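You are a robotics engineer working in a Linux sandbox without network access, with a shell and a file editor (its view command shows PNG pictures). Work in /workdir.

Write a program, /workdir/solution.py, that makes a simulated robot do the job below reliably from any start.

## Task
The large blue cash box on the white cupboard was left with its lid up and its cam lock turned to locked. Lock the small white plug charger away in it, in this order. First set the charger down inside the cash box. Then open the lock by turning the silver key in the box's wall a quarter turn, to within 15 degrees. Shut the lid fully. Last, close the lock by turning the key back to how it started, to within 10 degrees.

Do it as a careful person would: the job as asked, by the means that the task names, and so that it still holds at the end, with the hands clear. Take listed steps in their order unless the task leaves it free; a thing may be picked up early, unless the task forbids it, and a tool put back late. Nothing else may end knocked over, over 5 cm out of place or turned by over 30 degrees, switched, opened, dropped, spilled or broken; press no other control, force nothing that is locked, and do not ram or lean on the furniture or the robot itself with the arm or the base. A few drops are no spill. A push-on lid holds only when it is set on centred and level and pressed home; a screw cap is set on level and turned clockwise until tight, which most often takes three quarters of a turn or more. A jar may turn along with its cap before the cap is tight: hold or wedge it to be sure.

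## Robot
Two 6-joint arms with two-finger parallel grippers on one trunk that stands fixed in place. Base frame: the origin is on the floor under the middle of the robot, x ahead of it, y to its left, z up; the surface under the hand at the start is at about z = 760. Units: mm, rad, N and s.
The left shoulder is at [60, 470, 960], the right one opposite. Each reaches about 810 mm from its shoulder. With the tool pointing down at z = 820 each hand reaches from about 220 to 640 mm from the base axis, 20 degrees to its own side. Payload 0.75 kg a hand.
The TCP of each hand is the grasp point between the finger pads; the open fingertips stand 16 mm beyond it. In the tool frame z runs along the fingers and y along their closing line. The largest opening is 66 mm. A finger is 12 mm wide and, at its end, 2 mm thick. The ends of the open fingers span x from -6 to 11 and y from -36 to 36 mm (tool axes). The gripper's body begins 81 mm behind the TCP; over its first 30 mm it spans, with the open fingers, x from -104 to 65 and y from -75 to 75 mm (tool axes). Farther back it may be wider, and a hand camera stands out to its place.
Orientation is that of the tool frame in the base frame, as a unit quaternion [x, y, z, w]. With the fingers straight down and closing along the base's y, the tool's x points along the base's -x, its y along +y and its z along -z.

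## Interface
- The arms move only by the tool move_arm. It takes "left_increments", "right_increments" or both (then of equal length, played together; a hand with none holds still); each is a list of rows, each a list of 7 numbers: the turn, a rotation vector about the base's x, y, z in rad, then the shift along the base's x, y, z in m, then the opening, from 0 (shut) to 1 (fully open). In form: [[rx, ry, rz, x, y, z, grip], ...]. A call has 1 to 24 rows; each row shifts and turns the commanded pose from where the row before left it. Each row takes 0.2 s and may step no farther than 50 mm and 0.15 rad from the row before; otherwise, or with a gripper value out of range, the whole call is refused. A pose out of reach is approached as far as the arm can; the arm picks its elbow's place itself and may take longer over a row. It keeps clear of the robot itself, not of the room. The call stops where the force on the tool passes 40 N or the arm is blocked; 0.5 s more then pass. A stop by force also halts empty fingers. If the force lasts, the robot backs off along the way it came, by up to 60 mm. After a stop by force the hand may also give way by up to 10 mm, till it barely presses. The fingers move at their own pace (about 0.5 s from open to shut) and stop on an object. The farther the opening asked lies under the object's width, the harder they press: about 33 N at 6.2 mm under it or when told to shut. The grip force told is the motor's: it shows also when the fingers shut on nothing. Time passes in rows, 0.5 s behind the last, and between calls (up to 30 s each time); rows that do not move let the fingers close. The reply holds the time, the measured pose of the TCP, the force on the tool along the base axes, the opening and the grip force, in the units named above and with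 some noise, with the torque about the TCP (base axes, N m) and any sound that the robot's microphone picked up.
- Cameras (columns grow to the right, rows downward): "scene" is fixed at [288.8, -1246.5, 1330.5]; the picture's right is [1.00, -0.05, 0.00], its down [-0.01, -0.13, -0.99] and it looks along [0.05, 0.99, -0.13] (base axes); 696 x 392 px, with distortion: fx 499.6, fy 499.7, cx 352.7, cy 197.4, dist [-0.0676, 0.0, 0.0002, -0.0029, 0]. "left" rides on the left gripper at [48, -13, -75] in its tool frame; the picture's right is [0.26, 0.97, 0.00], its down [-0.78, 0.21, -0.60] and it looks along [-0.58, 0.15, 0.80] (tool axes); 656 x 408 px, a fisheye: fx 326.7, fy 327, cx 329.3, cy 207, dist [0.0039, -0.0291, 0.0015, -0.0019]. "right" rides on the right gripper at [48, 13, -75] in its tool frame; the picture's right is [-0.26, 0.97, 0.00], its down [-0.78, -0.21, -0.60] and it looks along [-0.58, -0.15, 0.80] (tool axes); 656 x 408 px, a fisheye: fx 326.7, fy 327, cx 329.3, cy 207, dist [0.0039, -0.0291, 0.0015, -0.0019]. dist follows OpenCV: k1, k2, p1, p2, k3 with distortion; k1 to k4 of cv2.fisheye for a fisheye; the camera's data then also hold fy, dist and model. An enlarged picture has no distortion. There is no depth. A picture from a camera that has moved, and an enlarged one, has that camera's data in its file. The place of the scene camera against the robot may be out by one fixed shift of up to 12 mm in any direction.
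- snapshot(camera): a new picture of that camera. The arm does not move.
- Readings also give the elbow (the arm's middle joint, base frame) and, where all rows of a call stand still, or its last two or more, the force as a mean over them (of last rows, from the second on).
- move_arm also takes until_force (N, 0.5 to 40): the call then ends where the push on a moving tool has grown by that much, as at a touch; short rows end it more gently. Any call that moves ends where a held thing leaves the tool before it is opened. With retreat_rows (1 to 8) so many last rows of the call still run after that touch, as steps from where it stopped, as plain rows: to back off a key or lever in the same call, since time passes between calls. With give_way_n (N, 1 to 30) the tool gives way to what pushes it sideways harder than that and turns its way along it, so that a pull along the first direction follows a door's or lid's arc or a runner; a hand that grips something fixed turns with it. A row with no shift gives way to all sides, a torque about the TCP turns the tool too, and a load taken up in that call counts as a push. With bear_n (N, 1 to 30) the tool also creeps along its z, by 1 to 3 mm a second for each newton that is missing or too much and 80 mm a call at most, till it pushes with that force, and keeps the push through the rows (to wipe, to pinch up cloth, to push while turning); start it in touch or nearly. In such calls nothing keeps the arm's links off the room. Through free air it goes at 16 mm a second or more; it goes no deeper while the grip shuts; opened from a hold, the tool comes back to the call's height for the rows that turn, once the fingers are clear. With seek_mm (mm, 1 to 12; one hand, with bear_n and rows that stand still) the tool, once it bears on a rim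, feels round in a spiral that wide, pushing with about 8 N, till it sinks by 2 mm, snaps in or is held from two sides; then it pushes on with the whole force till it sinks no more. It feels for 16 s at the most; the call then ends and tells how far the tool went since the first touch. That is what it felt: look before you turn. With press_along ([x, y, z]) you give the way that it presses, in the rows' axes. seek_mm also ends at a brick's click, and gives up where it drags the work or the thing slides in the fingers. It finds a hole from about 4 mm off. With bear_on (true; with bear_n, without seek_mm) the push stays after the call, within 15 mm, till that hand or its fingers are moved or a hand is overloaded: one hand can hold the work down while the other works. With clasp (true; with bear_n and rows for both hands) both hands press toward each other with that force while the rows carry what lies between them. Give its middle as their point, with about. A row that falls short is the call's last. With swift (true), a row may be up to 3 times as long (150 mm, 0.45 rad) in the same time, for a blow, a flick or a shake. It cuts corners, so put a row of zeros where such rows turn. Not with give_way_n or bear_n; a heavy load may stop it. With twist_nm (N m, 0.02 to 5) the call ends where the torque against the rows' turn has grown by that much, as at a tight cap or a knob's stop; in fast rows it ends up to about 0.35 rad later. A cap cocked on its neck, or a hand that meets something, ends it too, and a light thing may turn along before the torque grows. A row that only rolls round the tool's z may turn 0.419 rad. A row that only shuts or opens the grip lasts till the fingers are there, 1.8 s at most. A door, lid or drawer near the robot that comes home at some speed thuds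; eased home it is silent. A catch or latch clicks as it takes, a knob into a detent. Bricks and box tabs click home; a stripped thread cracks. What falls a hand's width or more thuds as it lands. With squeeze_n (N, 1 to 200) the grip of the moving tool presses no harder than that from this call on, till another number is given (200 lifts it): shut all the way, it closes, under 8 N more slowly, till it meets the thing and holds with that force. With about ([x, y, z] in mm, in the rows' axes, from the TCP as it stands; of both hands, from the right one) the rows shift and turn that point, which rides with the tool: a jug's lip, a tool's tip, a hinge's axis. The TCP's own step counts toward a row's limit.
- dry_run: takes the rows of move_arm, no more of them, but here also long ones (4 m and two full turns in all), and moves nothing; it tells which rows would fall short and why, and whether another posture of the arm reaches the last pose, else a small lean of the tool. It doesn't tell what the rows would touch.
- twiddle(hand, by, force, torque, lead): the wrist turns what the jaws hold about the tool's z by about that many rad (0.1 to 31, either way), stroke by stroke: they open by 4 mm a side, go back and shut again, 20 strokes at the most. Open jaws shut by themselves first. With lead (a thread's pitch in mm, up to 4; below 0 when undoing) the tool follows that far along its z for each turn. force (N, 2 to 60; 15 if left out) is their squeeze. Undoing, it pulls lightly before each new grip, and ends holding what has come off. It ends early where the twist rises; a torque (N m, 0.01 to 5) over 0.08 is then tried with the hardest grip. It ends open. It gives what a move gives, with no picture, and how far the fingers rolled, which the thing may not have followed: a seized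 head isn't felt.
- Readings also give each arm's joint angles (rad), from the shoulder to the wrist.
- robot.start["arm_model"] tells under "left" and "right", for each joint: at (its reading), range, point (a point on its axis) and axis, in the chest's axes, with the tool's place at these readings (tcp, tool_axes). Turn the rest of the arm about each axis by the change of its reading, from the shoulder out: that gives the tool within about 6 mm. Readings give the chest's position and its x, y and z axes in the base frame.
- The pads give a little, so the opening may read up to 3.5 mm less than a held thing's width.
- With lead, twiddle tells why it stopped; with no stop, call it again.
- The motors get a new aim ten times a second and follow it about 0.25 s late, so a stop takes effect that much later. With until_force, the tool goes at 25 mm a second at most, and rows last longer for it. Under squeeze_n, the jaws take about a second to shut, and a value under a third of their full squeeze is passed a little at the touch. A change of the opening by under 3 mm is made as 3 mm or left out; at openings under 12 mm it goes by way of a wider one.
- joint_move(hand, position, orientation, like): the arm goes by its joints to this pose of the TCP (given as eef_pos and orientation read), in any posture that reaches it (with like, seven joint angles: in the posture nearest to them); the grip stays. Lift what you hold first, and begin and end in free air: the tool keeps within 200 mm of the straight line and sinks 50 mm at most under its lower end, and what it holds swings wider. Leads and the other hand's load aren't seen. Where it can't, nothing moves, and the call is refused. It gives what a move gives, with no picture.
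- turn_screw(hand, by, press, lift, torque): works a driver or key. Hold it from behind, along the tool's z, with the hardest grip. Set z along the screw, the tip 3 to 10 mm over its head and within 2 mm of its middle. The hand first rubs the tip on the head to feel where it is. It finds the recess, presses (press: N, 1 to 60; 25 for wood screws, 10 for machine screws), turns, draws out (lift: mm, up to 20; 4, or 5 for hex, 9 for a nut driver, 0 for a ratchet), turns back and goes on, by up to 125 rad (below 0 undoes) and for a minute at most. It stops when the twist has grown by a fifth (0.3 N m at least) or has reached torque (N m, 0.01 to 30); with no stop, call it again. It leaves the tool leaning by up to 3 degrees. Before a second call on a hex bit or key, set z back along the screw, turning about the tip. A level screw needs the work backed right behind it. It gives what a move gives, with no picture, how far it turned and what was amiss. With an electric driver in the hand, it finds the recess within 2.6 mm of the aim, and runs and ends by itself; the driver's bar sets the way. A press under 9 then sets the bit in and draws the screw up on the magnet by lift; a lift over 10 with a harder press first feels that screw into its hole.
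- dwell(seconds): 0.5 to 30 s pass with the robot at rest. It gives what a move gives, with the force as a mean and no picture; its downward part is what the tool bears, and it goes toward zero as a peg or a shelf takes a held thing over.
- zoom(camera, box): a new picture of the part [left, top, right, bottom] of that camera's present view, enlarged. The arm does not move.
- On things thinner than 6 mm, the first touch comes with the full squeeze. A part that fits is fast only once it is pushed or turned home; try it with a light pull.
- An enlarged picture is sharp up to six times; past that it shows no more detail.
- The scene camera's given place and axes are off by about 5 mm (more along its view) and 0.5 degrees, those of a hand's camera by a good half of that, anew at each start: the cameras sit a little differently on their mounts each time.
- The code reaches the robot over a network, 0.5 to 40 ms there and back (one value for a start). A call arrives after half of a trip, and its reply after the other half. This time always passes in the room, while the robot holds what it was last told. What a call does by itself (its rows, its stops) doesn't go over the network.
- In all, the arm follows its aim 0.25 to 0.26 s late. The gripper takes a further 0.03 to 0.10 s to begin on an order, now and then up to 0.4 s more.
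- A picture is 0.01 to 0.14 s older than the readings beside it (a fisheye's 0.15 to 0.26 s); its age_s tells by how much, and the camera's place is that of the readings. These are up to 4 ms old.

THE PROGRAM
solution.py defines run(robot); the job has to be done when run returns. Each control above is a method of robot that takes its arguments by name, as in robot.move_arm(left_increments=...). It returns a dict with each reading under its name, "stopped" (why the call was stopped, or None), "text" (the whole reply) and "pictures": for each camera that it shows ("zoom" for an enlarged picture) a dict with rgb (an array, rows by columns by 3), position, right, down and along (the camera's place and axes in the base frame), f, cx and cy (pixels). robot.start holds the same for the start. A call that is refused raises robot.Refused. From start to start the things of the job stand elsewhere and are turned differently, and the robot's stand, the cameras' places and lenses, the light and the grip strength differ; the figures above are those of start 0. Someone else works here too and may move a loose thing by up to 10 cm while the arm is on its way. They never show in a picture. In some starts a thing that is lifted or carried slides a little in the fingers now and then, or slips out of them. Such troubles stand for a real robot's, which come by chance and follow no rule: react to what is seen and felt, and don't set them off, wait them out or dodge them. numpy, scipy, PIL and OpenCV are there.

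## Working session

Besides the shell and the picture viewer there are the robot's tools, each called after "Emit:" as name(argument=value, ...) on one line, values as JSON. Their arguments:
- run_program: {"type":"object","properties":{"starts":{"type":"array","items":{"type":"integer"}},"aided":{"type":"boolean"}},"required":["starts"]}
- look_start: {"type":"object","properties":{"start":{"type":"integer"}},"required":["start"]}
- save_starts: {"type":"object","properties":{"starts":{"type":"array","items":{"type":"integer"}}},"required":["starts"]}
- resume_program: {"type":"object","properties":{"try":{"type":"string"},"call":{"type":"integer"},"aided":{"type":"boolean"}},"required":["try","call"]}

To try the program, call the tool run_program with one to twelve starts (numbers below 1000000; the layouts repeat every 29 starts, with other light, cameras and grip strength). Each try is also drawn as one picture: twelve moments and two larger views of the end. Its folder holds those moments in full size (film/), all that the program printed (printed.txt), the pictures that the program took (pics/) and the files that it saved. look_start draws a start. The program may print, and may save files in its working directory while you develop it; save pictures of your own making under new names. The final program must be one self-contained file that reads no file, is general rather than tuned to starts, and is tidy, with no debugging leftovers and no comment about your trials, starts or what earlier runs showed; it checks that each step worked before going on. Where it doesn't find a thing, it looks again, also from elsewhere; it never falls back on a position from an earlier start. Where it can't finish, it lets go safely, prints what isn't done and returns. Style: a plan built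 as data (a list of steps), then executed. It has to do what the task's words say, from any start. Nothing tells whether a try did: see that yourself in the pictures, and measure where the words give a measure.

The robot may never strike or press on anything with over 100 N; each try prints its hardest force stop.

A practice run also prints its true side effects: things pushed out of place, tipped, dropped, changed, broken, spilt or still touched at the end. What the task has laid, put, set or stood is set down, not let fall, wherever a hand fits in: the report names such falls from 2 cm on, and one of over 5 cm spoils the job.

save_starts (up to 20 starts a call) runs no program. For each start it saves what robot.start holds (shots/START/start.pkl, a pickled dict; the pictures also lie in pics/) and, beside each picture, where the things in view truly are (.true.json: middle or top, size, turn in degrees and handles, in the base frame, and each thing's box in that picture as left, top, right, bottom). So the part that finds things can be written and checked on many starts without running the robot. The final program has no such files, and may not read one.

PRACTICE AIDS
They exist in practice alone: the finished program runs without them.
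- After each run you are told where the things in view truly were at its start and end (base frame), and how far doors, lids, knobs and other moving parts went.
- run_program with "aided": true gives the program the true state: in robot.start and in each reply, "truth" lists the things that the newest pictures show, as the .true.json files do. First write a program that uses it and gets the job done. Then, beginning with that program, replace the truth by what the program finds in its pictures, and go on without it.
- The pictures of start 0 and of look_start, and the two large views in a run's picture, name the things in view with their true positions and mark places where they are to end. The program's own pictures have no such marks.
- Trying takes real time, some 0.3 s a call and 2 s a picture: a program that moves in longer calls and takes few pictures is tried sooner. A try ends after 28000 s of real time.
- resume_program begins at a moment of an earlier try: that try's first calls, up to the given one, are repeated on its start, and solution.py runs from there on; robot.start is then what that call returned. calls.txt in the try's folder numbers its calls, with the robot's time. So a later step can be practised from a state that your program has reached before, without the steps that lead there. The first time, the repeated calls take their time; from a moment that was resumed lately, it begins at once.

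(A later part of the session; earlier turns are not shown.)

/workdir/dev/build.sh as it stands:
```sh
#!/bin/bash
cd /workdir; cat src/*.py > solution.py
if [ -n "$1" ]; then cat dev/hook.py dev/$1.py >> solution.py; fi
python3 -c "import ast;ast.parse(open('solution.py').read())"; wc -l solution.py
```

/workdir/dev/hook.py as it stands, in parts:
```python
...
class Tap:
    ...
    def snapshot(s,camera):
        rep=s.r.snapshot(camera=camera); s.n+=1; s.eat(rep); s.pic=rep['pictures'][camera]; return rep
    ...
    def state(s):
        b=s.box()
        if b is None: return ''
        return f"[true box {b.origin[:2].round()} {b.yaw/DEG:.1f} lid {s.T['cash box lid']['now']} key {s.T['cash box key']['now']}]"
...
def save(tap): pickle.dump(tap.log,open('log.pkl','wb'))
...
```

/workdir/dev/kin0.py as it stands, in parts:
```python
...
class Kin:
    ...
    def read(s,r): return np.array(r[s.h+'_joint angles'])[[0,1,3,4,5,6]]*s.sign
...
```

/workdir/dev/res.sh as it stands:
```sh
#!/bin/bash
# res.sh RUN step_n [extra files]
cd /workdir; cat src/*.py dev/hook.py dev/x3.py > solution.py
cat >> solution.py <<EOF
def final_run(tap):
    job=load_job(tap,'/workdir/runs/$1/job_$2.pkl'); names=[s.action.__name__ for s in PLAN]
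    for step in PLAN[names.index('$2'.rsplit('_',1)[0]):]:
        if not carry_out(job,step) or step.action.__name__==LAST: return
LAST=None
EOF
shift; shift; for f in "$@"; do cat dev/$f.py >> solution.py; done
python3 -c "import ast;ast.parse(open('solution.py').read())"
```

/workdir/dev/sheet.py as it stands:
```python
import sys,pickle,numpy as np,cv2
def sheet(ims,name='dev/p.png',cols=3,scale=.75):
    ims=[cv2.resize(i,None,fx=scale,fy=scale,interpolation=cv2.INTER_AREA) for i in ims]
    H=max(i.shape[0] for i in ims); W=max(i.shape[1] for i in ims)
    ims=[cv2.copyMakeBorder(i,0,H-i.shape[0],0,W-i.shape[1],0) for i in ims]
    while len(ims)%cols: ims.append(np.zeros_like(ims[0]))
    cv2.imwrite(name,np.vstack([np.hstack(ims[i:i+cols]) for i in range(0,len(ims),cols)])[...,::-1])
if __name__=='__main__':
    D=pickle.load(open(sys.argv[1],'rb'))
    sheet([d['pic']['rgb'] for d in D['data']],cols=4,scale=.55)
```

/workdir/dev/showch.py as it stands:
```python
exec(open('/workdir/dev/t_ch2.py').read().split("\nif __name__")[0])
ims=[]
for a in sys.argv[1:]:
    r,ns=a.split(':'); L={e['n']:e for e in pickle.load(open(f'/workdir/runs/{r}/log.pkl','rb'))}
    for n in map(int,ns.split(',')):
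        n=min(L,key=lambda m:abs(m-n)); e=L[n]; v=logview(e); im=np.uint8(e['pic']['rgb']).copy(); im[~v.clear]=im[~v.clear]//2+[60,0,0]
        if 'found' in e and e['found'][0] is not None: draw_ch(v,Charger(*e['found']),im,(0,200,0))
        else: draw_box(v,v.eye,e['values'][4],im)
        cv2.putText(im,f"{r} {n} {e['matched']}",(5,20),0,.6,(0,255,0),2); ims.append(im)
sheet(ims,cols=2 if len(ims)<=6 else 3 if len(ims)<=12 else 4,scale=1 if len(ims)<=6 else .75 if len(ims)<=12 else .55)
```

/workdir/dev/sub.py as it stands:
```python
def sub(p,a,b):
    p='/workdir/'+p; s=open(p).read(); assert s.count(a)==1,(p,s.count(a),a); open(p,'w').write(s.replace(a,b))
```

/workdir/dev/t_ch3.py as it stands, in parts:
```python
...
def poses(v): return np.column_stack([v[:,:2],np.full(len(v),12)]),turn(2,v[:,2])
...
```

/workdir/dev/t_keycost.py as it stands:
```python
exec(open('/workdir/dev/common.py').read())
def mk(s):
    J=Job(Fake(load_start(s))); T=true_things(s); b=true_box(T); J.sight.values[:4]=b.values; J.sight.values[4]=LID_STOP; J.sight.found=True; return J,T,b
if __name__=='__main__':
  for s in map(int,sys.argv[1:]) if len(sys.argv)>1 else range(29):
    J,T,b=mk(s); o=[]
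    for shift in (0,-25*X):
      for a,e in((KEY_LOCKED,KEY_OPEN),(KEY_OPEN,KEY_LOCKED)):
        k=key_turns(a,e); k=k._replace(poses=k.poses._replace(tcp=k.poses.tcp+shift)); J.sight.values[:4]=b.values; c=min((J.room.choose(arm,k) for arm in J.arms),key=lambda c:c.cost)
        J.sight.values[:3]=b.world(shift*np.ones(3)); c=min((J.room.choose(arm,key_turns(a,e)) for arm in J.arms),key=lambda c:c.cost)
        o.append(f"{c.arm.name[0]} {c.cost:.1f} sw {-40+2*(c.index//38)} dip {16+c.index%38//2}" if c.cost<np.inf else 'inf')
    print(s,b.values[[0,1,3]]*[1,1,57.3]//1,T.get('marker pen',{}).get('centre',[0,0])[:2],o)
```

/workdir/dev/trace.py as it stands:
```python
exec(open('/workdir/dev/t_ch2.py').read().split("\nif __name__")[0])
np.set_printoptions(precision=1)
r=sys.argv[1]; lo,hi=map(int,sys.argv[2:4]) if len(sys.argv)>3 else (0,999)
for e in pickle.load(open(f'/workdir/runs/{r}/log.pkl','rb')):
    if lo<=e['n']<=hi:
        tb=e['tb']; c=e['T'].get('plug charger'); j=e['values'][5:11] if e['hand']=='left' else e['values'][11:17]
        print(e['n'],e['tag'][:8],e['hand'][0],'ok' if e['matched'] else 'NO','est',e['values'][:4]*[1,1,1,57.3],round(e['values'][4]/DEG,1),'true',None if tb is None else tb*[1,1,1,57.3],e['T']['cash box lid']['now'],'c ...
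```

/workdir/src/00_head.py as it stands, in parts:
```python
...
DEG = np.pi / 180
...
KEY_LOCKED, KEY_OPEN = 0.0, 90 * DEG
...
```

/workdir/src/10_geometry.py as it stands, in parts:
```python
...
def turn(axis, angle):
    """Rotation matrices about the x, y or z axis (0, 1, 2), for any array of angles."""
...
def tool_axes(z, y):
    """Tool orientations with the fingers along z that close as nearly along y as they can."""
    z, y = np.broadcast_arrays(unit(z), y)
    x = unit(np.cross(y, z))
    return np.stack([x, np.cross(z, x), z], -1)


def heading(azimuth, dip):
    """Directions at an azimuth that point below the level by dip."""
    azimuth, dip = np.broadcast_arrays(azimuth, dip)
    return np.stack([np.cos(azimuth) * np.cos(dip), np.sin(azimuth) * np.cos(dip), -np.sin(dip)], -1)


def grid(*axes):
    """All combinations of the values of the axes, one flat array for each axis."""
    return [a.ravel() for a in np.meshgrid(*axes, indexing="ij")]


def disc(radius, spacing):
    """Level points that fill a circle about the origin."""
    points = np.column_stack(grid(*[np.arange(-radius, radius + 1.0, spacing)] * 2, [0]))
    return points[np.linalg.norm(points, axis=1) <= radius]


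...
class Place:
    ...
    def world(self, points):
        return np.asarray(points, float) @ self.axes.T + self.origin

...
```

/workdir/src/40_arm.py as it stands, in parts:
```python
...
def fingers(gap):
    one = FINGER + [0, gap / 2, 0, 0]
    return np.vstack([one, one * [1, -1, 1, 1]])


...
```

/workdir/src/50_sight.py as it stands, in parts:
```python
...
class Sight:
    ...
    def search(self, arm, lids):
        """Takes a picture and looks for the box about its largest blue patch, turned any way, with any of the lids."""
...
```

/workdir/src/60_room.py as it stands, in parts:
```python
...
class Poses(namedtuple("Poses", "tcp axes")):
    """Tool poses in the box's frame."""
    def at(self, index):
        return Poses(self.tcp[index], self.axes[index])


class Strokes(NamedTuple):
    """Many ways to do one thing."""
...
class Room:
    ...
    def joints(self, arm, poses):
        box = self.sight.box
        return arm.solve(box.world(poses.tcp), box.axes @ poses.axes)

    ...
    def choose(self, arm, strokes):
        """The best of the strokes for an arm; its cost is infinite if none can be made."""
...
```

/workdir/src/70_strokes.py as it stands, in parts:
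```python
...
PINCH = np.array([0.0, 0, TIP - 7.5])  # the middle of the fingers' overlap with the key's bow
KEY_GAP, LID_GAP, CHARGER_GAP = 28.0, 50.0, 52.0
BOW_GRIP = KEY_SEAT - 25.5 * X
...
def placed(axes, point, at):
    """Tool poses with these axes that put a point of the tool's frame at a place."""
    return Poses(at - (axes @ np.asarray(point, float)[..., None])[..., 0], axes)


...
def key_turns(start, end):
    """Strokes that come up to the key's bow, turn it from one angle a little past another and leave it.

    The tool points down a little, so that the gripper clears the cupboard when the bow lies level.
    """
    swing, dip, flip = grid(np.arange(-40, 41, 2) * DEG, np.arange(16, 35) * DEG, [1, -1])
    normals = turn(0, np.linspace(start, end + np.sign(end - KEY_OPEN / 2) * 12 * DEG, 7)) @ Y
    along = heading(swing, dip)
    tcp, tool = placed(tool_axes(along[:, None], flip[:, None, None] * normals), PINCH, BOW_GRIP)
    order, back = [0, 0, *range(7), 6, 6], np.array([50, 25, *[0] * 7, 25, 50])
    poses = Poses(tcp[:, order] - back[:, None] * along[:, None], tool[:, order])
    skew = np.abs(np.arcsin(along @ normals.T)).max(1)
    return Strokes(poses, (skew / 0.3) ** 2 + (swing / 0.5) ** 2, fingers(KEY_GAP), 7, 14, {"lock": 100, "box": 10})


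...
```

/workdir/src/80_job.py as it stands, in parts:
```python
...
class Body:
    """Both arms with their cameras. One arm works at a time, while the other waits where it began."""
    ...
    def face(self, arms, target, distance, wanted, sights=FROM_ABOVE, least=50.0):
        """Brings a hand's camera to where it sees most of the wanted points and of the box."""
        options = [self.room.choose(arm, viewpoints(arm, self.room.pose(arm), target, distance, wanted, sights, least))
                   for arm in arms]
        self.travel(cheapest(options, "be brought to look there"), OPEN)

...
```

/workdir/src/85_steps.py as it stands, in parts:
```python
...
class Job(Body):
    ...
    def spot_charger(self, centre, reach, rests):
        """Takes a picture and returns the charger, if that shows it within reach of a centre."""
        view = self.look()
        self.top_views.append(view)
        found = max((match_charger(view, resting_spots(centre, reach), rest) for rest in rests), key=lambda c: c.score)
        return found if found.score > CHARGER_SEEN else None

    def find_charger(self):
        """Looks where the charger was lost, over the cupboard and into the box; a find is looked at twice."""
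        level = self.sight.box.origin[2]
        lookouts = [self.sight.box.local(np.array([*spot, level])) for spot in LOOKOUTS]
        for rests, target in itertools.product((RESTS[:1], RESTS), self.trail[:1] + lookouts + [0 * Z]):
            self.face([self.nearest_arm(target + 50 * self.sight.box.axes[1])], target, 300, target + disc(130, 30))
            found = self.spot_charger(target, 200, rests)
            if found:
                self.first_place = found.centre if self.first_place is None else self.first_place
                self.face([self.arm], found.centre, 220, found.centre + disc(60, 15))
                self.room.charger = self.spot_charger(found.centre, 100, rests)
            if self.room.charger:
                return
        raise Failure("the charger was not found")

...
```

```bash
cd /workdir && export OMP_NUM_THREADS=1 OPENBLAS_NUM_THREADS=1 && python3 dev/t_keycost.py; python3 - <<'E'
from PIL import Image
ims=[Image.open(f'/workdir/runs/030_start41/pics/{n}_left.png') for n in ('097','099','107','111')]
w,h=ims[0].size; S=Image.new('RGB',(2*w,2*h))
for i,m in enumerate(ims): S.paste(m,(i%2*w,i//2*h))
S.save('/workdir/dev/p.png')
E
```

```text
0 [510. 228.   1.] [0, 0] ['l 1.8 sw 0 dip 21', 'l 1.9 sw 2 dip 21', 'l 1.9 sw 0 dip 21', 'l 1.9 sw 2 dip 21']
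1 [550. 228.  15.] [0, 0] ['l 1.8 sw 0 dip 21', 'l 1.8 sw 0 dip 21', 'l 1.8 sw 0 dip 21', 'l 1.8 sw 0 dip 21']
2 [523. 258.  75.] [0, 0] ['r 2.2 sw -2 dip 21', 'r 2.2 sw -2 dip 21', 'r 2.0 sw 2 dip 21', 'r 2.0 sw 2 dip 21']
3 [554. 149.   1.] [0, 0] ['l 1.8 sw 0 dip 21', 'l 1.8 sw 0 dip 21', 'l 1.8 sw 0 dip 21', 'l 1.8 sw 2 dip 21']
4 [560. 180.   0.] [0, 0] ['l 1.8 sw 0 dip 21', 'l 1.9 sw 2 dip 21', 'l 1.8 sw 0 dip 21', 'l 1.9 sw 2 dip 21']
5 [485. 172. -10.] [0, 0] ['l 1.9 sw 2 dip 21', 'l 1.9 sw 2 dip 21', 'l 1.9 sw 2 dip 21', 'l 1.9 sw 2 dip 21']
6 [495. 267.  70.] [0, 0] ['r 2.2 sw 2 dip 21', 'r 2.1 sw 6 dip 21', 'r 2.2 sw 4 dip 21', 'r 2.1 sw 6 dip 21']
7 [548. 274.  60.] [0, 0] ['l 2.3 sw -6 dip 21', 'l 2.3 sw -6 dip 22', 'l 2.5 sw -10 dip 21', 'r 2.4 sw 12 dip 21']
8 [625. 234.  72.] [0, 0] ['l 9.4 sw -40 dip 21', 'l 9.2 sw -40 dip 21', 'r 4.0 sw -12 dip 20', 'r 4.0 sw -12 dip 20']
9 [609. 203. -67.] [0, 0] ['l 3.1 sw 2 dip 29', 'l 3.1 sw 2 dip 29', 'l 3.1 sw 2 dip 29', 'l 3.1 sw 2 dip 29']
10 [512. 202. -77.] [0, 0] ['l 3.1 sw 2 dip 29', 'l 3.1 sw 2 dip 29', 'l 3.1 sw 2 dip 29', 'l 3.1 sw 2 dip 29']
11 [525. 179.  -2.] [0, 0] ['l 1.8 sw 0 dip 21', 'l 1.9 sw 2 dip 21', 'l 1.8 sw 0 dip 21', 'l 1.9 sw 2 dip 21']
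12 [559. 257. -26.] [0, 0] ['l 3.0 sw 16 dip 22', 'l 2.6 sw 18 dip 22', 'l 3.6 sw 20 dip 22', 'l 3.1 sw 20 dip 23']
13 [544. 215. -80.] [0, 0] ['l 3.1 sw 2 dip 29', 'l 3.1 sw 2 dip 29', 'l 3.1 sw 2 dip 29', 'l 3.1 sw 2 dip 29']
14 [518. 252.  22.] [0, 0] ['l 1.8 sw 0 dip 21', 'l 1.8 sw 0 dip 21', 'l 1.8 sw 0 dip 21', 'l 1.8 sw 0 dip 21']
15 [543. 234.   7.] [0, 0] ['l 1.8 sw 0 dip 21', 'l 1.9 sw 2 dip 21', 'l 1.8 sw 0 dip 21', 'l 1.9 sw 2 dip 21']
16 [543. 219.  -3.] [0, 0] ['l 1.9 sw 0 dip 21', 'l 1.9 sw 2 dip 21', 'l 1.9 sw 0 dip 21', 'l 1.9 sw 2 dip 21']
17 [560. 180.   0.] [0, 0] ['l 1.8 sw 0 dip 21', 'l 1.9 sw 2 dip 21', 'l 1.8 sw 0 dip 21', 'l 1.9 sw 2 dip 21']
18 [548. 232.  33.] [0, 0] ['l 1.8 sw 0 dip 21', 'l 1.8 sw 0 dip 21', 'l 1.8 sw 0 dip 21', 'l 1.8 sw 0 dip 21']
19 [510. 232. -10.] [0, 0] ['l 1.9 sw 2 dip 21', 'l 2.0 sw 4 dip 22', 'l 2.1 sw 6 dip 21', 'l 2.0 sw 6 dip 22']
20 [581. 211.  -7.] [0, 0] ['l 1.9 sw 2 dip 21', 'l 1.9 sw 4 dip 21', 'l 1.9 sw 2 dip 21', 'l 1.9 sw 4 dip 21']
21 [547. 220.   9.] [0, 0] ['l 1.8 sw 0 dip 21', 'l 1.8 sw 2 dip 21', 'l 1.8 sw 0 dip 21', 'l 1.8 sw 2 dip 21']
22 [477. 275. -17.] [0, 0] ['l 3.5 sw 22 dip 22', 'l 3.0 sw 20 dip 23', 'l 3.8 sw 26 dip 21', 'l 3.4 sw 22 dip 25']
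23 [533. 195. -34.] [0, 0] ['l 3.0 sw 16 dip 22', 'l 2.7 sw 20 dip 23', 'l 3.6 sw -8 dip 29', 'l 3.1 sw 20 dip 23']
24 [510. 180.   0.] [0, 0] ['l 1.8 sw 0 dip 21', 'l 1.9 sw 2 dip 21', 'l 1.8 sw 0 dip 21', 'l 1.9 sw 2 dip 21']
25 [500. 232.  64.] [0, 0] ['r 2.4 sw 8 dip 21', 'r 2.2 sw 12 dip 21', 'r 2.4 sw 8 dip 21', 'r 2.2 sw 10 dip 21']
26 [510. 180.   0.] [0, 0] ['l 1.8 sw 0 dip 21', 'l 1.9 sw 2 dip 21', 'l 1.8 sw 0 dip 21', 'l 1.9 sw 2 dip 21']
27 [538. 187.  -4.] [0, 0] ['l 1.9 sw 0 dip 21', 'l 1.9 sw 2 dip 21', 'l 1.9 sw 0 dip 21', 'l 1.9 sw 2 dip 21']
28 [601. 229.  54.] [0, 0] ['l 2.9 sw -14 dip 21', 'l 2.9 sw -14 dip 21', 'r 2.8 sw 12 dip 21', 'r 2.4 sw 14 dip 21']
```

View /workdir/dev/p.png

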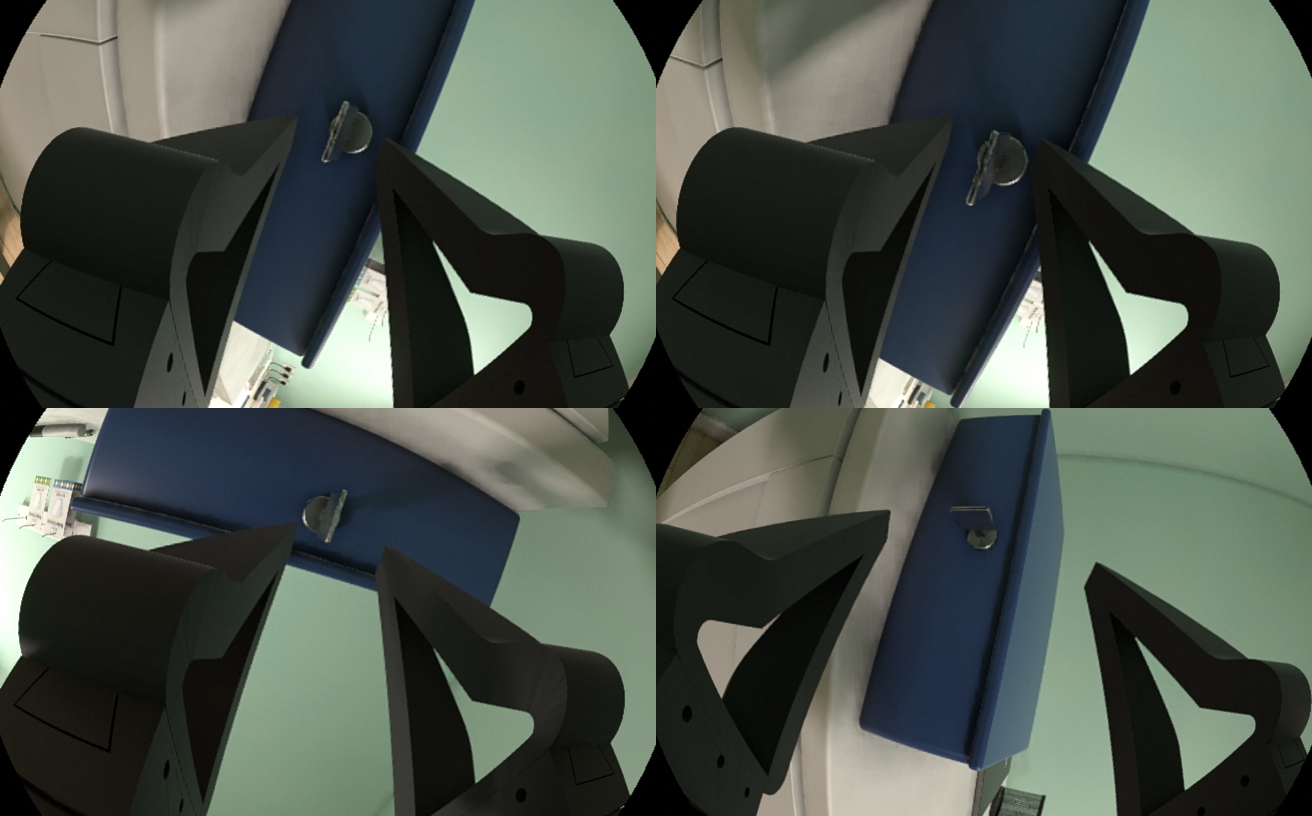

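```bash
cd /workdir && python3 - <<'E'
import pickle,numpy as np,glob,re
np.set_printoptions(precision=1,suppress=True,linewidth=200)
for f in sorted(glob.glob('runs/0[23]*_start*/log.pkl')):
    if f[5:8]<'021': continue
    L=[e for e in pickle.load(open(f,'rb')) if e['tb'] is not None]
    s=int(re.search(r'start(\d+)',f).group(1)); o=''
    prev=L[0]['tb']
    for tag in ('tip_lid_back','stow_charger','draw_box_near','open_lock','shut_lid','close_lock'):
        E=[e for e in L if e['tag']==tag]
        if E:
            d=E[-1]['tb']-prev; prev=E[-1]['tb']; o+=f" {tag[:5]} {np.linalg.norm(d[:2]):4.0f} {d[3]*57.3:5.1f} |"
    print(f[5:-8].ljust(12),f'L{s%29:2d}',o)
E
```

```text
021_start10  L10  tip_l    0   0.0 | stow_    0   0.0 | draw_    0   0.0 | open_   11  -5.4 |
021_start12  L12  tip_l    0   0.0 | stow_    0   0.0 | draw_    0   0.0 | open_    3  -0.7 | shut_    1   0.1 | close    1   0.9 |
021_start19  L19  tip_l    0   0.0 | stow_    0   0.0 | draw_    0   0.0 | open_    1  -0.6 | shut_    0   0.0 | close    2  -0.1 |
021_start22  L22  tip_l    0   0.0 | stow_    0   0.0 | draw_    0   0.0 | open_    0  -0.3 | shut_    0   0.6 | close    3  -0.3 |
021_start3   L 3  tip_l    0   0.0 | stow_    0   0.0 | draw_    0   0.0 | open_    0   0.0 | shut_    0   0.0 | close    1   0.3 |
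021_start8   L 8  tip_l    0   0.0 | stow_    0   0.0 | draw_   18   1.6 | open_    1  -0.4 | shut_    1  -0.3 | close    2  -0.7 |
022_start10  L10  tip_l    0   0.0 | stow_    0   0.0 | draw_    0   0.0 | open_    6  -3.8 |
023_start10  L10  open_    4  -1.6 |
025_start10  L10  tip_l    0   0.0 | stow_    0   0.0 | draw_    0   0.0 | open_    2  -0.9 | shut_    1   0.3 | close    1   0.0 |
025_start13  L13  tip_l    0   0.0 | stow_    0   0.0 | draw_    0   0.0 | open_    2  -1.0 | shut_    0   0.0 | close    0   0.0 |
025_start19  L19  tip_l    0   0.0 | stow_    0   0.0 | draw_    0   0.0 | open_    3  -1.9 | shut_    0   0.0 | close    1   0.0 |
025_start23  L23  tip_l    0   0.0 | stow_    0   0.0 | draw_    0   0.0 | open_    2  -1.1 | shut_    1   0.3 | close    1   0.2 |
025_start25  L25  tip_l    0   0.0 | stow_    0   0.0 | draw_    0   0.0 | open_    1  -0.4 | shut_    0  -0.4 | close    2   1.6 |
025_start28  L28  tip_l    0   0.0 | stow_    0   0.0 | draw_    0   0.0 | open_    1  -0.2 | shut_    2  -0.5 | close    1   0.3 |
025_start6   L 6  tip_l    0   0.0 | stow_    0   0.0 | draw_    0   0.0 | open_    0  -0.3 | shut_    0   0.0 | close    2   0.9 |
025_start9   L 9  tip_l    0   0.0 | stow_    0   0.0 | draw_    0   0.0 | open_    1  -0.2 | shut_    0   0.0 | close    3   0.6 |
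027_start29  L 0  tip_l    0   0.0 |
027_start31  L 2  tip_l    0   0.0 | stow_    0   0.0 | draw_    0   0.0 | open_    3  -0.3 | shut_    0  -0.3 | close    0  -0.4 |
027_start36  L 7  tip_l    0   0.0 | stow_    0   0.0 | draw_    0   0.0 | open_    2  -1.6 | shut_    0   0.3 | close    1  -0.3 |
027_start40  L11  tip_l    0   0.0 | stow_    0   0.0 | draw_    0   0.0 | open_    3  -1.6 | shut_    0   0.0 | close    2   0.0 |
027_start44  L15  tip_l    0   0.0 | stow_    1  -0.0 | draw_    0   0.0 | open_    5  -1.3 | shut_    0   0.0 | close    0   0.0 |
027_start45  L16  tip_l    0   0.0 | stow_    0   0.0 | draw_    0   0.0 | open_    5  -1.3 | shut_    0   0.0 | close    1   0.3 |
027_start46  L17  tip_l    0   0.0 | stow_    0   0.0 | draw_    0   0.0 | open_    2  -1.3 | shut_    0   0.0 | close    1   0.3 |
027_start49  L20  tip_l    0   0.0 | stow_    0   0.0 | draw_    0   0.0 | open_    1  -0.9 | shut_    0   0.0 | close    2   0.9 |
027_start50  L21  tip_l    0   0.0 | stow_    0   0.0 | draw_    0   0.0 | open_    2  -0.9 | shut_    0   0.0 | close    2   0.3 |
027_start53  L24  tip_l    0   0.0 | stow_    0   0.0 | draw_    0   0.0 | open_    4  -1.9 | shut_    0   0.0 | close    1   0.3 |
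030_start29  L 0  tip_l    0   0.0 | stow_    0   0.0 | draw_    0   0.0 | open_    2  -1.6 | shut_    0   0.0 | close    4   1.3 |
030_start30  L 1  tip_l    0   0.0 | stow_    0   0.0 | draw_    0   0.0 | open_    2  -0.6 | shut_    0   0.0 | close    0   0.3 |
030_start32  L 3  tip_l    0   0.0 | stow_    0   0.0 | draw_    0   0.0 | open_    1  -1.3 | shut_    0   0.0 | close    1   0.9 |
030_start33  L 4  tip_l    0   0.0 | stow_    0   0.0 | draw_    0   0.0 | open_    2  -1.3 | shut_    0   0.0 | close    1  -0.3 |
030_start34  L 5  tip_l    0   0.0 | stow_    0   0.0 | draw_    0   0.0 | open_    2  -1.7 | shut_    1   0.1 | close    1   0.6 |
030_start37  L 8  tip_l    0   0.0 | stow_    0   0.0 | draw_   15   0.9 | open_    4  -2.0 | shut_    1   0.0 | close    3  -0.3 |
030_start41  L12  tip_l    0   0.0 | stow_    1   0.0 | draw_    0   0.0 | open_    5  -1.4 | shut_    1   0.7 | close   22  11.5 |
030_start42  L13  tip_l    0   0.0 | stow_    0   0.0 | draw_    0   0.0 | open_    0  -0.4 | shut_    0   0.0 | close    3  -0.9 |
```

```bash
cd /workdir && cat > dev/p_k41.py <<'E'
_os=Body.slide
def _sl(self,poses,speed=60.0):
    tap=self.sight.robot
    if speed==120 or (poses.tcp.ndim==2 and len(poses.tcp)==2):
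        for i in range(len(poses.tcp)):
            want=self.room.joints(self.arm,poses.at(i))
            _os(self,poses.at(i),speed); tap.snapshot('left'); r=tap.last
            print(i,'miss',(self.arm.joints-want)/DEG,'q',self.arm.joints/DEG,'gap',self.arm.gap,r['left_ft_force'],r['left_ft_torque'],tap.state())
    else: _os(self,poses,speed)
Body.slide=_sl
LAST='close_lock'
E
dev/res.sh 030_start41 close_lock_70 p_k41
```

```text
(no output)
```

Emit:
resume_program(try="030_start41", call=70, aided=true)

```text
start 41: the program ran to its end; ended at 197 s after 32 calls; force stops 0; side effects: none; picture: runs/031_start41/film.png
truly, at the start (base frame, mm): plug charger middle [480.0, -72.0, 907.0], turned -42.0 degrees; cash box key middle [471.0, 300.0, 948.0], turned to 0.0 degrees (shut 0.0, open 90.0); cash box lid middle [637.0, 220.0, 1060.0], turned to 85.0 degrees (shut 0.0, open 105.0); cash box middle [559.0, 258.0, 930.0], turned -116.0 degrees
truly, at the end (base frame, mm): cash box key middle [478.0, 308.0, 948.0], turned to 0.0 degrees (shut 0.0, open 90.0); cash box lid middle [572.0, 285.0, 969.0], turned to -0.0 degrees (shut 0.0, open 105.0); cash box middle [572.0, 285.0, 930.0], turned -104.0 degrees
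truly, parts that move: cash box key turns from 0 (shut) to 90 (open) degrees: 0 at the start, 0 to 90 on the way, 0 at the end; cash box lid turns from 0 (shut) to 105 (open) degrees: 85 at the start, -0 to 105 on the way, -0 at the end; packing cupboard door turns from 0 (shut) to 108 (open) degrees: 0 at the start, 0 to 0 on the way, 0 at the end; ink pad lid turns from 0 (shut) to 115 (open) degrees: 110 at the start, 110 to 110 on the way, 110 at the end
  gap 11 6.1;0 miss [-0.  -0.   0.2  0.7  0.3 -0.3] q [-30.4   0.4 143.  145.1  36.6 -85.3] gap 4.6 [8.3, -6.6, -0.8] [-0.05, 0.01, -0.18] [true box [562. 262.] -26.0 lid -0.0 key 72.3]
1 miss [-0.1 -0.   0.2 -0.2  0.3  0.2] q [ -30.5    0.4  143.   144.1   36.6 -100.5] gap 3.4 [-4.6, 1.0, 0.4] [0.23, -0.24, -0.11] [true box [562. 262.] -26.3 lid -0.0 key 57.3]
2 miss [ 0.1 -0.   0.1 -0.4 -0.   0.5] q [ -30.3    0.4  142.9  144.    36.3 -115.4] gap 2.1 [-6.2, 3.2, -1.4] [0.22, -0.53, -0.11] [true box [563. 263.] -26.7 lid -0.0 key 39.8]
3 miss [-0.3 -0.   0.1  0.1 -0.   0.9] q [ -30.7    0.4  142.9  144.4   36.3 -130.1] gap 2.3 [-4.9, 2.8, -0.5] [0.37, 0.27, -0.41] [true box [565. 264.] -24.0 lid -0.0 key 26.3]
4 miss [-0.4 -0.   0.1 -0.6  0.2  0.3] q [ -30.8    0.4  142.9  143.7   36.5 -146.4] gap 2.9 [-6.4, 3.5, -1.2] [0.14, 0.38, -0.65] [true box [568. 274.] -19.7 lid -0.0 key 9.4]
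5 miss [-0.3 -0.  -0.2 -0.6  0.4  0.8] q [ -30.7    0.4  142.7  143.8   36.7 -162.5] gap 4.0 [-7.3, 2.6, 0.6] [0.25, 0.5, -0.66] [true box [573. 283.] -14.7 lid -0.0 key -0.0]
0 miss [-0.2  1.  -0.1 -0.4  0.5 -0. ] q [ -32.8   -3.7  146.5  139.5   36.5 -160. ] gap 27.7 [11.1, -5.3, -7.1] [0.04, -0.05, -0.07] [true box [574. 285.] -13.7 lid -0.0 key 0.0]
1 miss [-0.  -0.5 -0.1 -0.1 -0.4  0.6] q [ -35.4  -10.8  150.   134.    35.3 -154.8] gap 27.7 [10.3, -8.6, -8.4] [0.08, -0.34, 0.12] [true box [574. 285.] -13.7 lid -0.0 key 0.0]
close_lock True n 32 t 197 key -1 lid 0.2 [true box [574. 285.] -13.7 lid -0.0 key 0.0]
unmatched []
```

```bash
cd /workdir && export OMP_NUM_THREADS=1 OPENBLAS_NUM_THREADS=1 && cat dev/common.py | head -30; cat > dev/t_k9.py <<'E'
exec(open('/workdir/dev/t_keycost.py').read().split("if __name__")[0])
def kt(start,end,w,extra):
    swing, dip, steep, flip = grid(np.arange(-24, 25, 2) * DEG, np.arange(16, 35) * DEG, np.array(extra)*DEG, [1, -1])
    angles=np.linspace(start, end + np.sign(end - KEY_OPEN / 2) * 12 * DEG, 7)
    normals = turn(0, angles) @ Y
    along = heading(swing[:,None], dip[:,None]+steep[:,None]*np.cos(angles)**2)
    tcp, tool = placed(tool_axes(along, flip[:, None, None] * normals), PINCH, BOW_GRIP)
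    order, back = [0, 0, *range(7), 6, 6], np.array([50, 25, *[0] * 7, 25, 50])
    poses = Poses(tcp[:, order] - back[:, None] * along[:, order], tool[:, order])
    return Strokes(poses, (dip / 0.3) ** 2 + (swing / w) ** 2+(steep/0.35)**2, fingers(KEY_GAP), 7, 14, {"lock": 100, "box": 10}),np.c_[swing/DEG,dip/DEG,steep/DEG,flip]
for s in (7,8,12,19,22,23,25,28):
    J,T,b=mk(s); print(s)
    if s==8: J.sight.values[:3]=b.world(-20*X)
    for w,extra in((.5,[0]),(.25,[0]),(.15,[0]),(.15,[0,8,16,24])):
        o=[]
        for a,e in((KEY_LOCKED,KEY_OPEN),(KEY_OPEN,KEY_LOCKED)):
            k,P=kt(a,e,w,extra); c=min((J.room.choose(arm,k) for arm in J.arms),key=lambda c:c.cost)
            o.append(f"{c.arm.name[0]} {c.cost:.1f} {P[c.index].round().astype(int)} camz {c.poses.axes[2 if a==0 else -3][2,0]:.1f}" if c.cost<np.inf else 'inf')
        print('  ',w,extra,o)
E
python3 dev/t_k9.py
```

```text
import pickle,glob,time,json,sys,os
for f in sorted(glob.glob('/workdir/src/*.py')): exec(compile(open(f).read(),f,'exec'))
sys.path.insert(0,'/workdir/dev')
from sheet import sheet
def box_blocks(lid): return corners(BOX_BODY),corners(LID_PLATE)@turn(1,lid).T+HINGE
def draw_box(view,eye,lid,im=None):
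    im=np.uint8(255*(view.rgb/255)**.7).copy() if im is None else im
    t=np.linspace(0,1,30)[:,None]
    for b in box_blocks(lid):
        for i,j in BLOCK_EDGES:
            p=view.project(b[i]+t*(b[j]-b[i]),eye); cv2.polylines(im,[np.int32(np.clip(p,-2000,2000)*16)],False,(255,255,0),1,cv2.LINE_AA,4)
    return im
np.set_printoptions(linewidth=200,suppress=True,precision=2)
class Fake:
    def __init__(s,start): s.start=start; s.pics=dict(start['pictures'])
    def snapshot(s,camera): return dict(pictures=s.pics)
def load_start(s): return pickle.load(open(f'/workdir/shots/{s}/start.pkl','rb'))
def true_things(s):
    T={}
    for c in('left','right','scene'):
        for t in json.load(open(f'/workdir/shots/{s}/pics/000_{c}.true.json'))['things']: T[t['name']]=t
    return T
def true_box(T):
    l=T['cash box lid']; ax=np.array(l['axis']); yaw=np.arctan2(-ax[0],ax[1])
    if 'cash box key' in T: d=np.array(l['pivot'])-T['cash box key']['pivot']; yaw=(yaw+np.arctan2(d[1],d[0]))/2
    return Place([*(np.array(l['pivot'])-turn(2,yaw)@HINGE),yaw])

def draw_lines(view,eye,lid,im=None):
    im=np.uint8(255*(view.rgb/255)**.8).copy() if im is None else im
    L=box_lines(view,lambda v:(eye,lid),np.zeros(1),np.ones((1,1)))
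7
   0.5 [0] ['l 2.1 [-10  21   0   1] camz -0.9', 'l 2.1 [-10  21   0   1] camz -0.9']
   0.25 [0] ['l 2.3 [-6 21  0  1] camz -0.9', 'l 2.3 [-6 21  0  1] camz -0.9']
   0.15 [0] ['l 2.6 [-6 21  0  1] camz -0.9', 'l 2.6 [-6 21  0  1] camz -0.9']
   0.15 [0, 8, 16, 24] ['l 2.6 [-6 21  0  1] camz -0.9', 'l 2.6 [-6 21  0  1] camz -0.9']
8
   0.5 [0] ['r 4.3 [-14  20   0   1] camz -0.9', 'r 4.3 [-14  20   0   1] camz -0.9']
   0.25 [0] ['r 5.0 [-12  20   0   1] camz -0.9', 'r 5.0 [-12  20   0   1] camz -0.9']
   0.15 [0] ['r 6.1 [-10  20   0   1] camz -0.9', 'r 6.1 [-10  20   0   1] camz -0.9']
   0.15 [0, 8, 16, 24] ['r 6.1 [-10  20   0   1] camz -0.9', 'r 6.1 [-10  20   0   1] camz -0.9']
12
   0.5 [0] ['l 2.5 [18 22  0  1] camz -0.9', 'l 2.6 [20 22  0  1] camz -0.9']
   0.25 [0] ['l 3.3 [12 22  0  1] camz -0.9', 'l 3.6 [14 23  0  1] camz -0.9']
   0.15 [0] ['l 3.8 [-4 29  0 -1] camz 0.9', 'l 3.8 [-4 29  0 -1] camz 0.9']
   0.15 [0, 8, 16, 24] ['l 3.2 [-6 22  8 -1] camz 0.9', 'l 3.2 [-6 22  8 -1] camz 0.8']
19
   0.5 [0] ['l 1.9 [ 4 21  0  1] camz -0.9', 'l 2.0 [ 4 22  0  1] camz -0.9']
   0.25 [0] ['l 2.0 [ 2 21  0  1] camz -0.9', 'l 2.0 [ 2 22  0  1] camz -0.9']
   0.15 [0] ['l 2.0 [ 2 21  0  1] camz -0.9', 'l 2.1 [ 2 22  0  1] camz -0.9']
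   0.15 [0, 8, 16, 24] ['l 2.0 [ 2 21  0  1] camz -0.9', 'l 2.1 [ 2 22  0  1] camz -0.9']
22
   0.5 [0] ['l 2.8 [24 22  0  1] camz -0.9', 'l 2.8 [24 22  0  1] camz -0.9']
   0.25 [0] ['l 4.3 [16 23  0  1] camz -0.9', 'l 4.3 [16 23  0  1] camz -0.9']
   0.15 [0] ['l 5.5 [10 23  0  1] camz -0.9', 'l 5.5 [10 23  0  1] camz -0.9']
   0.15 [0, 8, 16, 24] ['l 5.5 [10 23  0  1] camz -0.9', 'l 5.5 [10 23  0  1] camz -0.9']
23
   0.5 [0] ['l 2.5 [18 22  0  1] camz -0.9', 'l 2.6 [22 22  0  1] camz -0.9']
   0.25 [0] ['l 3.4 [14 22  0  1] camz -0.9', 'l 3.6 [-6 29  0 -1] camz 0.9']
   0.15 [0] ['l 3.7 [-2 29  0 -1] camz 0.9', 'l 3.7 [-2 29  0 -1] camz 0.9']
   0.15 [0, 8, 16, 24] ['l 2.9 [-4 22  8 -1] camz 0.9', 'l 2.9 [-4 22  8 -1] camz 0.8']
25
   0.5 [0] ['r 2.2 [12 21  0  1] camz -0.9', 'r 2.2 [12 21  0  1] camz -0.9']
   0.25 [0] ['r 2.5 [ 6 21  0  1] camz -0.9', 'r 2.5 [ 6 21  0  1] camz -0.9']
   0.15 [0] ['r 2.7 [ 4 21  0  1] camz -0.9', 'r 2.7 [ 4 21  0  1] camz -0.9']
   0.15 [0, 8, 16, 24] ['r 2.7 [ 4 21  0  1] camz -0.9', 'r 2.7 [ 4 21  0  1] camz -0.9']
28
   0.5 [0] ['l 2.3 [-14  21   0   1] camz -0.9', 'l 2.2 [-14  21   0   1] camz -0.9']
   0.25 [0] ['l 3.0 [-14  21   0   1] camz -0.9', 'l 3.0 [-14  21   0   1] camz -0.9']
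   0.15 [0] ['r 3.6 [ 6 21  0  1] camz -0.9', 'r 3.6 [ 6 21  0  1] camz -0.9']
   0.15 [0, 8, 16, 24] ['r 3.6 [ 6 21  0  1] camz -0.9', 'r 3.6 [ 6 21  0  1] camz -0.9']
```

```bash
cd /workdir && export OMP_NUM_THREADS=1 OPENBLAS_NUM_THREADS=1 && sed -i 's|(swing / 0.5) \*\* 2, fingers(KEY_GAP)|(swing / 0.25) ** 2, fingers(KEY_GAP)|' src/70_strokes.py && grep -n "swing / 0.25" src/70_strokes.py && python3 dev/trace.py 030_start42 24 104 | cut -c1-220; python3 dev/showch.py 030_start42:44,56,61,76,89,102
```

```text
108:    return Strokes(poses, (skew / 0.3) ** 2 + (swing / 0.25) ** 2, fingers(KEY_GAP), 7, 14, {"lock": 100, "box": 10})
24 stow_cha r ok est [547.9 209.9 896.5 -80.3] 105.3 true [543.8 215.4 895.  -79.1] 105.0 ch ([553.0, -134.0, 907.0], -179.0) j [-1.9 -0.4  0.3  2.1  3.  -2.1] gap 66.0
26 stow_cha r ok est [547.9 209.9 896.5 -80.3] 105.3 true [543.8 215.4 895.  -79.1] 105.0 ch ([553.0, -134.0, 907.0], -179.0) j [-1.8 -0.5  0.2  2.1  3.  -2. ] gap 52.1
28 stow_cha r NO est [547.9 209.9 896.5 -80.3] 105.3 true [543.8 215.4 895.  -79.1] 105.0 ch ([553.0, -134.0, 907.0], -179.0) j [-1.8 -0.5  0.2  2.1  3.  -2. ] gap 52.1
33 stow_cha r ok est [548.  209.9 896.4 -80.3] 105.3 true [543.8 215.4 895.  -79.1] 105.0 ch ([514.0, -22.0, 950.0], 177.0) j [-1.8 -0.5  0.2  2.1  3.  -2. ] gap 36.0
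42 stow_cha l NO est [548.  209.9 896.4 -80.3] 105.3 true [543.8 215.4 895.  -79.1] 105.0 ch ([515.0, -21.0, 907.0], 177.0) j [ 1.6 -0.4 -0.2 -5.5  0.1 -3.2] gap 51.5
44 stow_cha l NO est [548.  209.9 896.4 -80.3] 105.3 true [543.8 215.4 895.  -79.1] 105.0 ch ([515.0, -21.0, 907.0], 177.0) j [ 1.6 -0.4 -0.2 -5.5  0.1 -3.2] gap 51.5
51 stow_cha l ok est [547.6 210.2 896.3 -80.3] 105.4 true [543.8 215.4 895.  -79.1] 105.0 ch ([495.0, -18.0, 907.0], -169.0) j [ 1.7 -0.5 -0.2 -5.6  0.  -3.2] gap 66.0
54 stow_cha l ok est [547.5 209.2 896.3 -80.2] 105.2 true [543.8 215.4 895.  -79.1] 105.0 ch ([495.0, -18.0, 907.0], -169.0) j [ 1.5 -0.5 -0.1 -5.6 -0.  -3.4] gap 66.0
56 stow_cha l ok est [547.4 209.1 896.5 -80.2] 105.2 true [543.8 215.4 895.  -79.1] 105.0 ch ([495.0, -18.0, 907.0], -169.0) j [ 1.5 -0.5 -0.1 -5.6 -0.  -3.5] gap 66.0
59 stow_cha l NO est [547.4 209.1 896.5 -80.2] 105.2 true [543.8 215.4 895.  -79.1] 105.0 ch ([495.0, -18.0, 907.0], -169.0) j [ 1.5 -0.5 -0.1 -5.6 -0.  -3.5] gap 52.1
61 stow_cha l NO est [547.4 209.1 896.5 -80.2] 105.2 true [543.8 215.4 895.  -79.1] 105.0 ch ([495.0, -18.0, 907.0], -169.0) j [ 1.5 -0.5 -0.1 -5.6 -0.  -3.5] gap 52.1
68 stow_cha l ok est [547.2 209.3 896.5 -80.2] 105.3 true [543.8 215.4 895.  -79.1] 105.0 ch ([478.0, -14.0, 907.0], 179.0) j [ 1.6 -0.5 -0.1 -5.6 -0.  -3.5] gap 66.0
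71 stow_cha l ok est [547.2 209.  896.4 -80.2] 105.3 true [543.8 215.4 895.  -79.1] 105.0 ch ([478.0, -14.0, 907.0], 179.0) j [ 1.5 -0.6 -0.1 -5.6 -0.  -3.6] gap 66.0
73 stow_cha l ok est [547.2 208.9 896.5 -80.2] 105.3 true [543.8 215.4 895.  -79.1] 105.0 ch ([478.0, -14.0, 907.0], 179.0) j [ 1.5 -0.6 -0.1 -5.6 -0.  -3.6] gap 66.0
76 stow_cha l NO est [547.2 208.9 896.5 -80.2] 105.3 true [543.8 215.4 895.  -79.1] 105.0 ch ([478.0, -14.0, 907.0], 179.0) j [ 1.5 -0.6 -0.1 -5.6 -0.  -3.6] gap 52.1
79 stow_cha l ok est [547.  209.  896.5 -80.2] 105.3 true [543.8 215.4 895.  -79.1] 105.0 ch ([478.0, -14.0, 907.0], 179.0) j [ 1.5 -0.6 -0.1 -5.6 -0.  -3.6] gap 66.0
82 stow_cha l ok est [547.  208.9 896.4 -80.2] 105.3 true [543.8 215.4 895.  -79.1] 105.0 ch ([478.0, -14.0, 907.0], 179.0) j [ 1.5 -0.6 -0.1 -5.6 -0.1 -3.6] gap 66.0
84 stow_cha l ok est [547.2 208.7 896.2 -80.2] 105.3 true [543.8 215.4 895.  -79.1] 105.0 ch ([478.0, -14.0, 907.0], 179.0) j [ 1.5 -0.6 -0.1 -5.6 -0.1 -3.7] gap 66.0
87 stow_cha l NO est [547.2 208.7 896.2 -80.2] 105.3 true [543.8 215.4 895.  -79.1] 105.0 ch ([478.0, -14.0, 907.0], 179.0) j [ 1.5 -0.6 -0.1 -5.6 -0.1 -3.7] gap 52.1
89 stow_cha l NO est [547.2 208.7 896.2 -80.2] 105.3 true [543.8 215.4 895.  -79.1] 105.0 ch ([478.0, -14.0, 907.0], 179.0) j [ 1.5 -0.6 -0.1 -5.6 -0.1 -3.7] gap 52.1
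92 stow_cha l ok est [547.  208.8 896.3 -80.2] 105.3 true [543.8 215.4 895.  -79.1] 105.0 ch ([478.0, -14.0, 907.0], 179.0) j [ 1.5 -0.6 -0.1 -5.6 -0.1 -3.7] gap 66.0
95 stow_cha l ok est [547.  208.7 896.4 -80.2] 105.2 true [543.8 215.4 895.  -79.1] 105.0 ch ([478.0, -14.0, 907.0], 179.0) j [ 1.5 -0.6 -0.1 -5.6 -0.1 -3.7] gap 66.0
97 stow_cha l ok est [547.  208.7 896.3 -80.2] 105.2 true [543.8 215.4 895.  -79.1] 105.0 ch ([478.0, -14.0, 907.0], 179.0) j [ 1.5 -0.6 -0.1 -5.6 -0.1 -3.7] gap 66.0
100 stow_cha l NO est [547.  208.7 896.3 -80.2] 105.2 true [543.8 215.4 895.  -79.1] 105.0 ch ([478.0, -14.0, 907.0], 179.0) j [ 1.5 -0.6 -0.1 -5.6 -0.1 -3.7] gap 52.1
102 stow_cha l NO est [547.  208.7 896.3 -80.2] 105.2 true [543.8 215.4 895.  -79.1] 105.0 ch ([478.0, -14.0, 907.0], 179.0) j [ 1.5 -0.6 -0.1 -5.6 -0.1 -3.7] gap 52.1
```

View /workdir/dev/p.png

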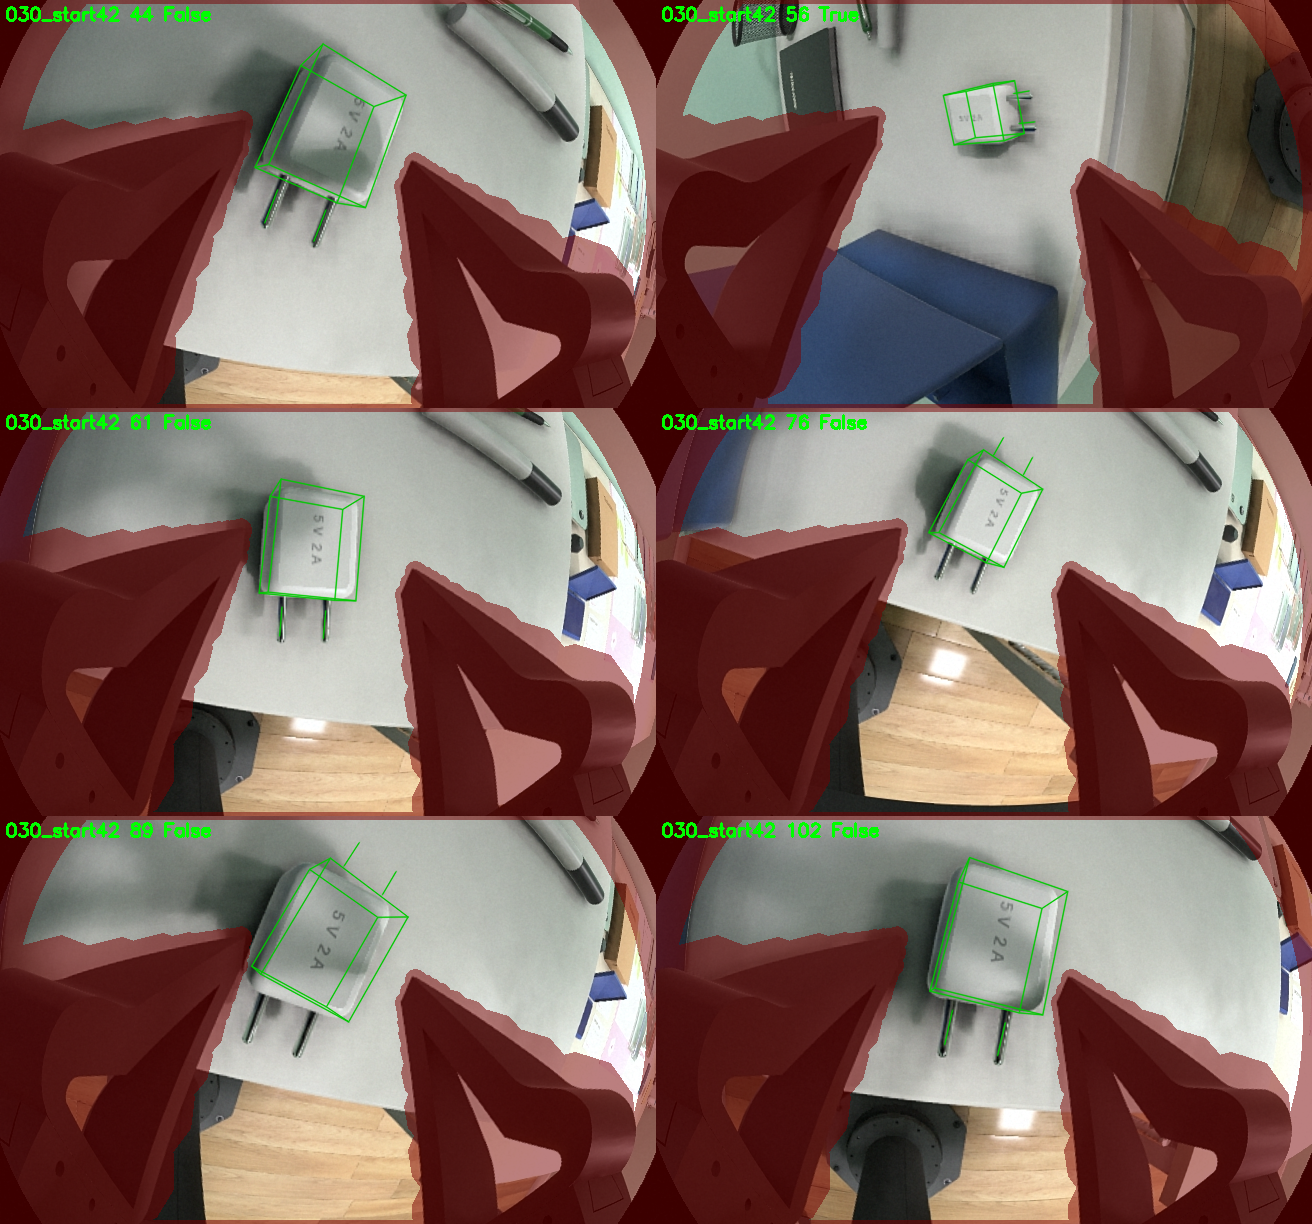

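```bash
cd /workdir && python3 - <<'E'
import sys; sys.path.insert(0,'dev')
from sub import sub
sub('src/85_steps.py','''            found = self.spot_charger(target, 200, rests)
            if found:
                self.first_place = found.centre if self.first_place is None else self.first_place
                self.face([self.arm], found.centre, 220, found.centre + disc(60, 15))
                self.room.charger = self.spot_charger(found.centre, 100, rests)
            if self.room.charger:
                return
''','''            first = self.spot_charger(target, 200, rests)
            if not first:
                continue
            self.face([self.arm], first.centre, 220, first.centre + disc(60, 15))
            second = self.spot_charger(first.centre, 100, rests)
            if second:
                agreed = np.linalg.norm(second.centre - first.centre) < 8
                self.room.charger = first if agreed and first.score > second.score else second
                self.first_place = first.centre if self.first_place is None else self.first_place
                return
''')
E
dev/build.sh x3
```

```text
1570 solution.py
```

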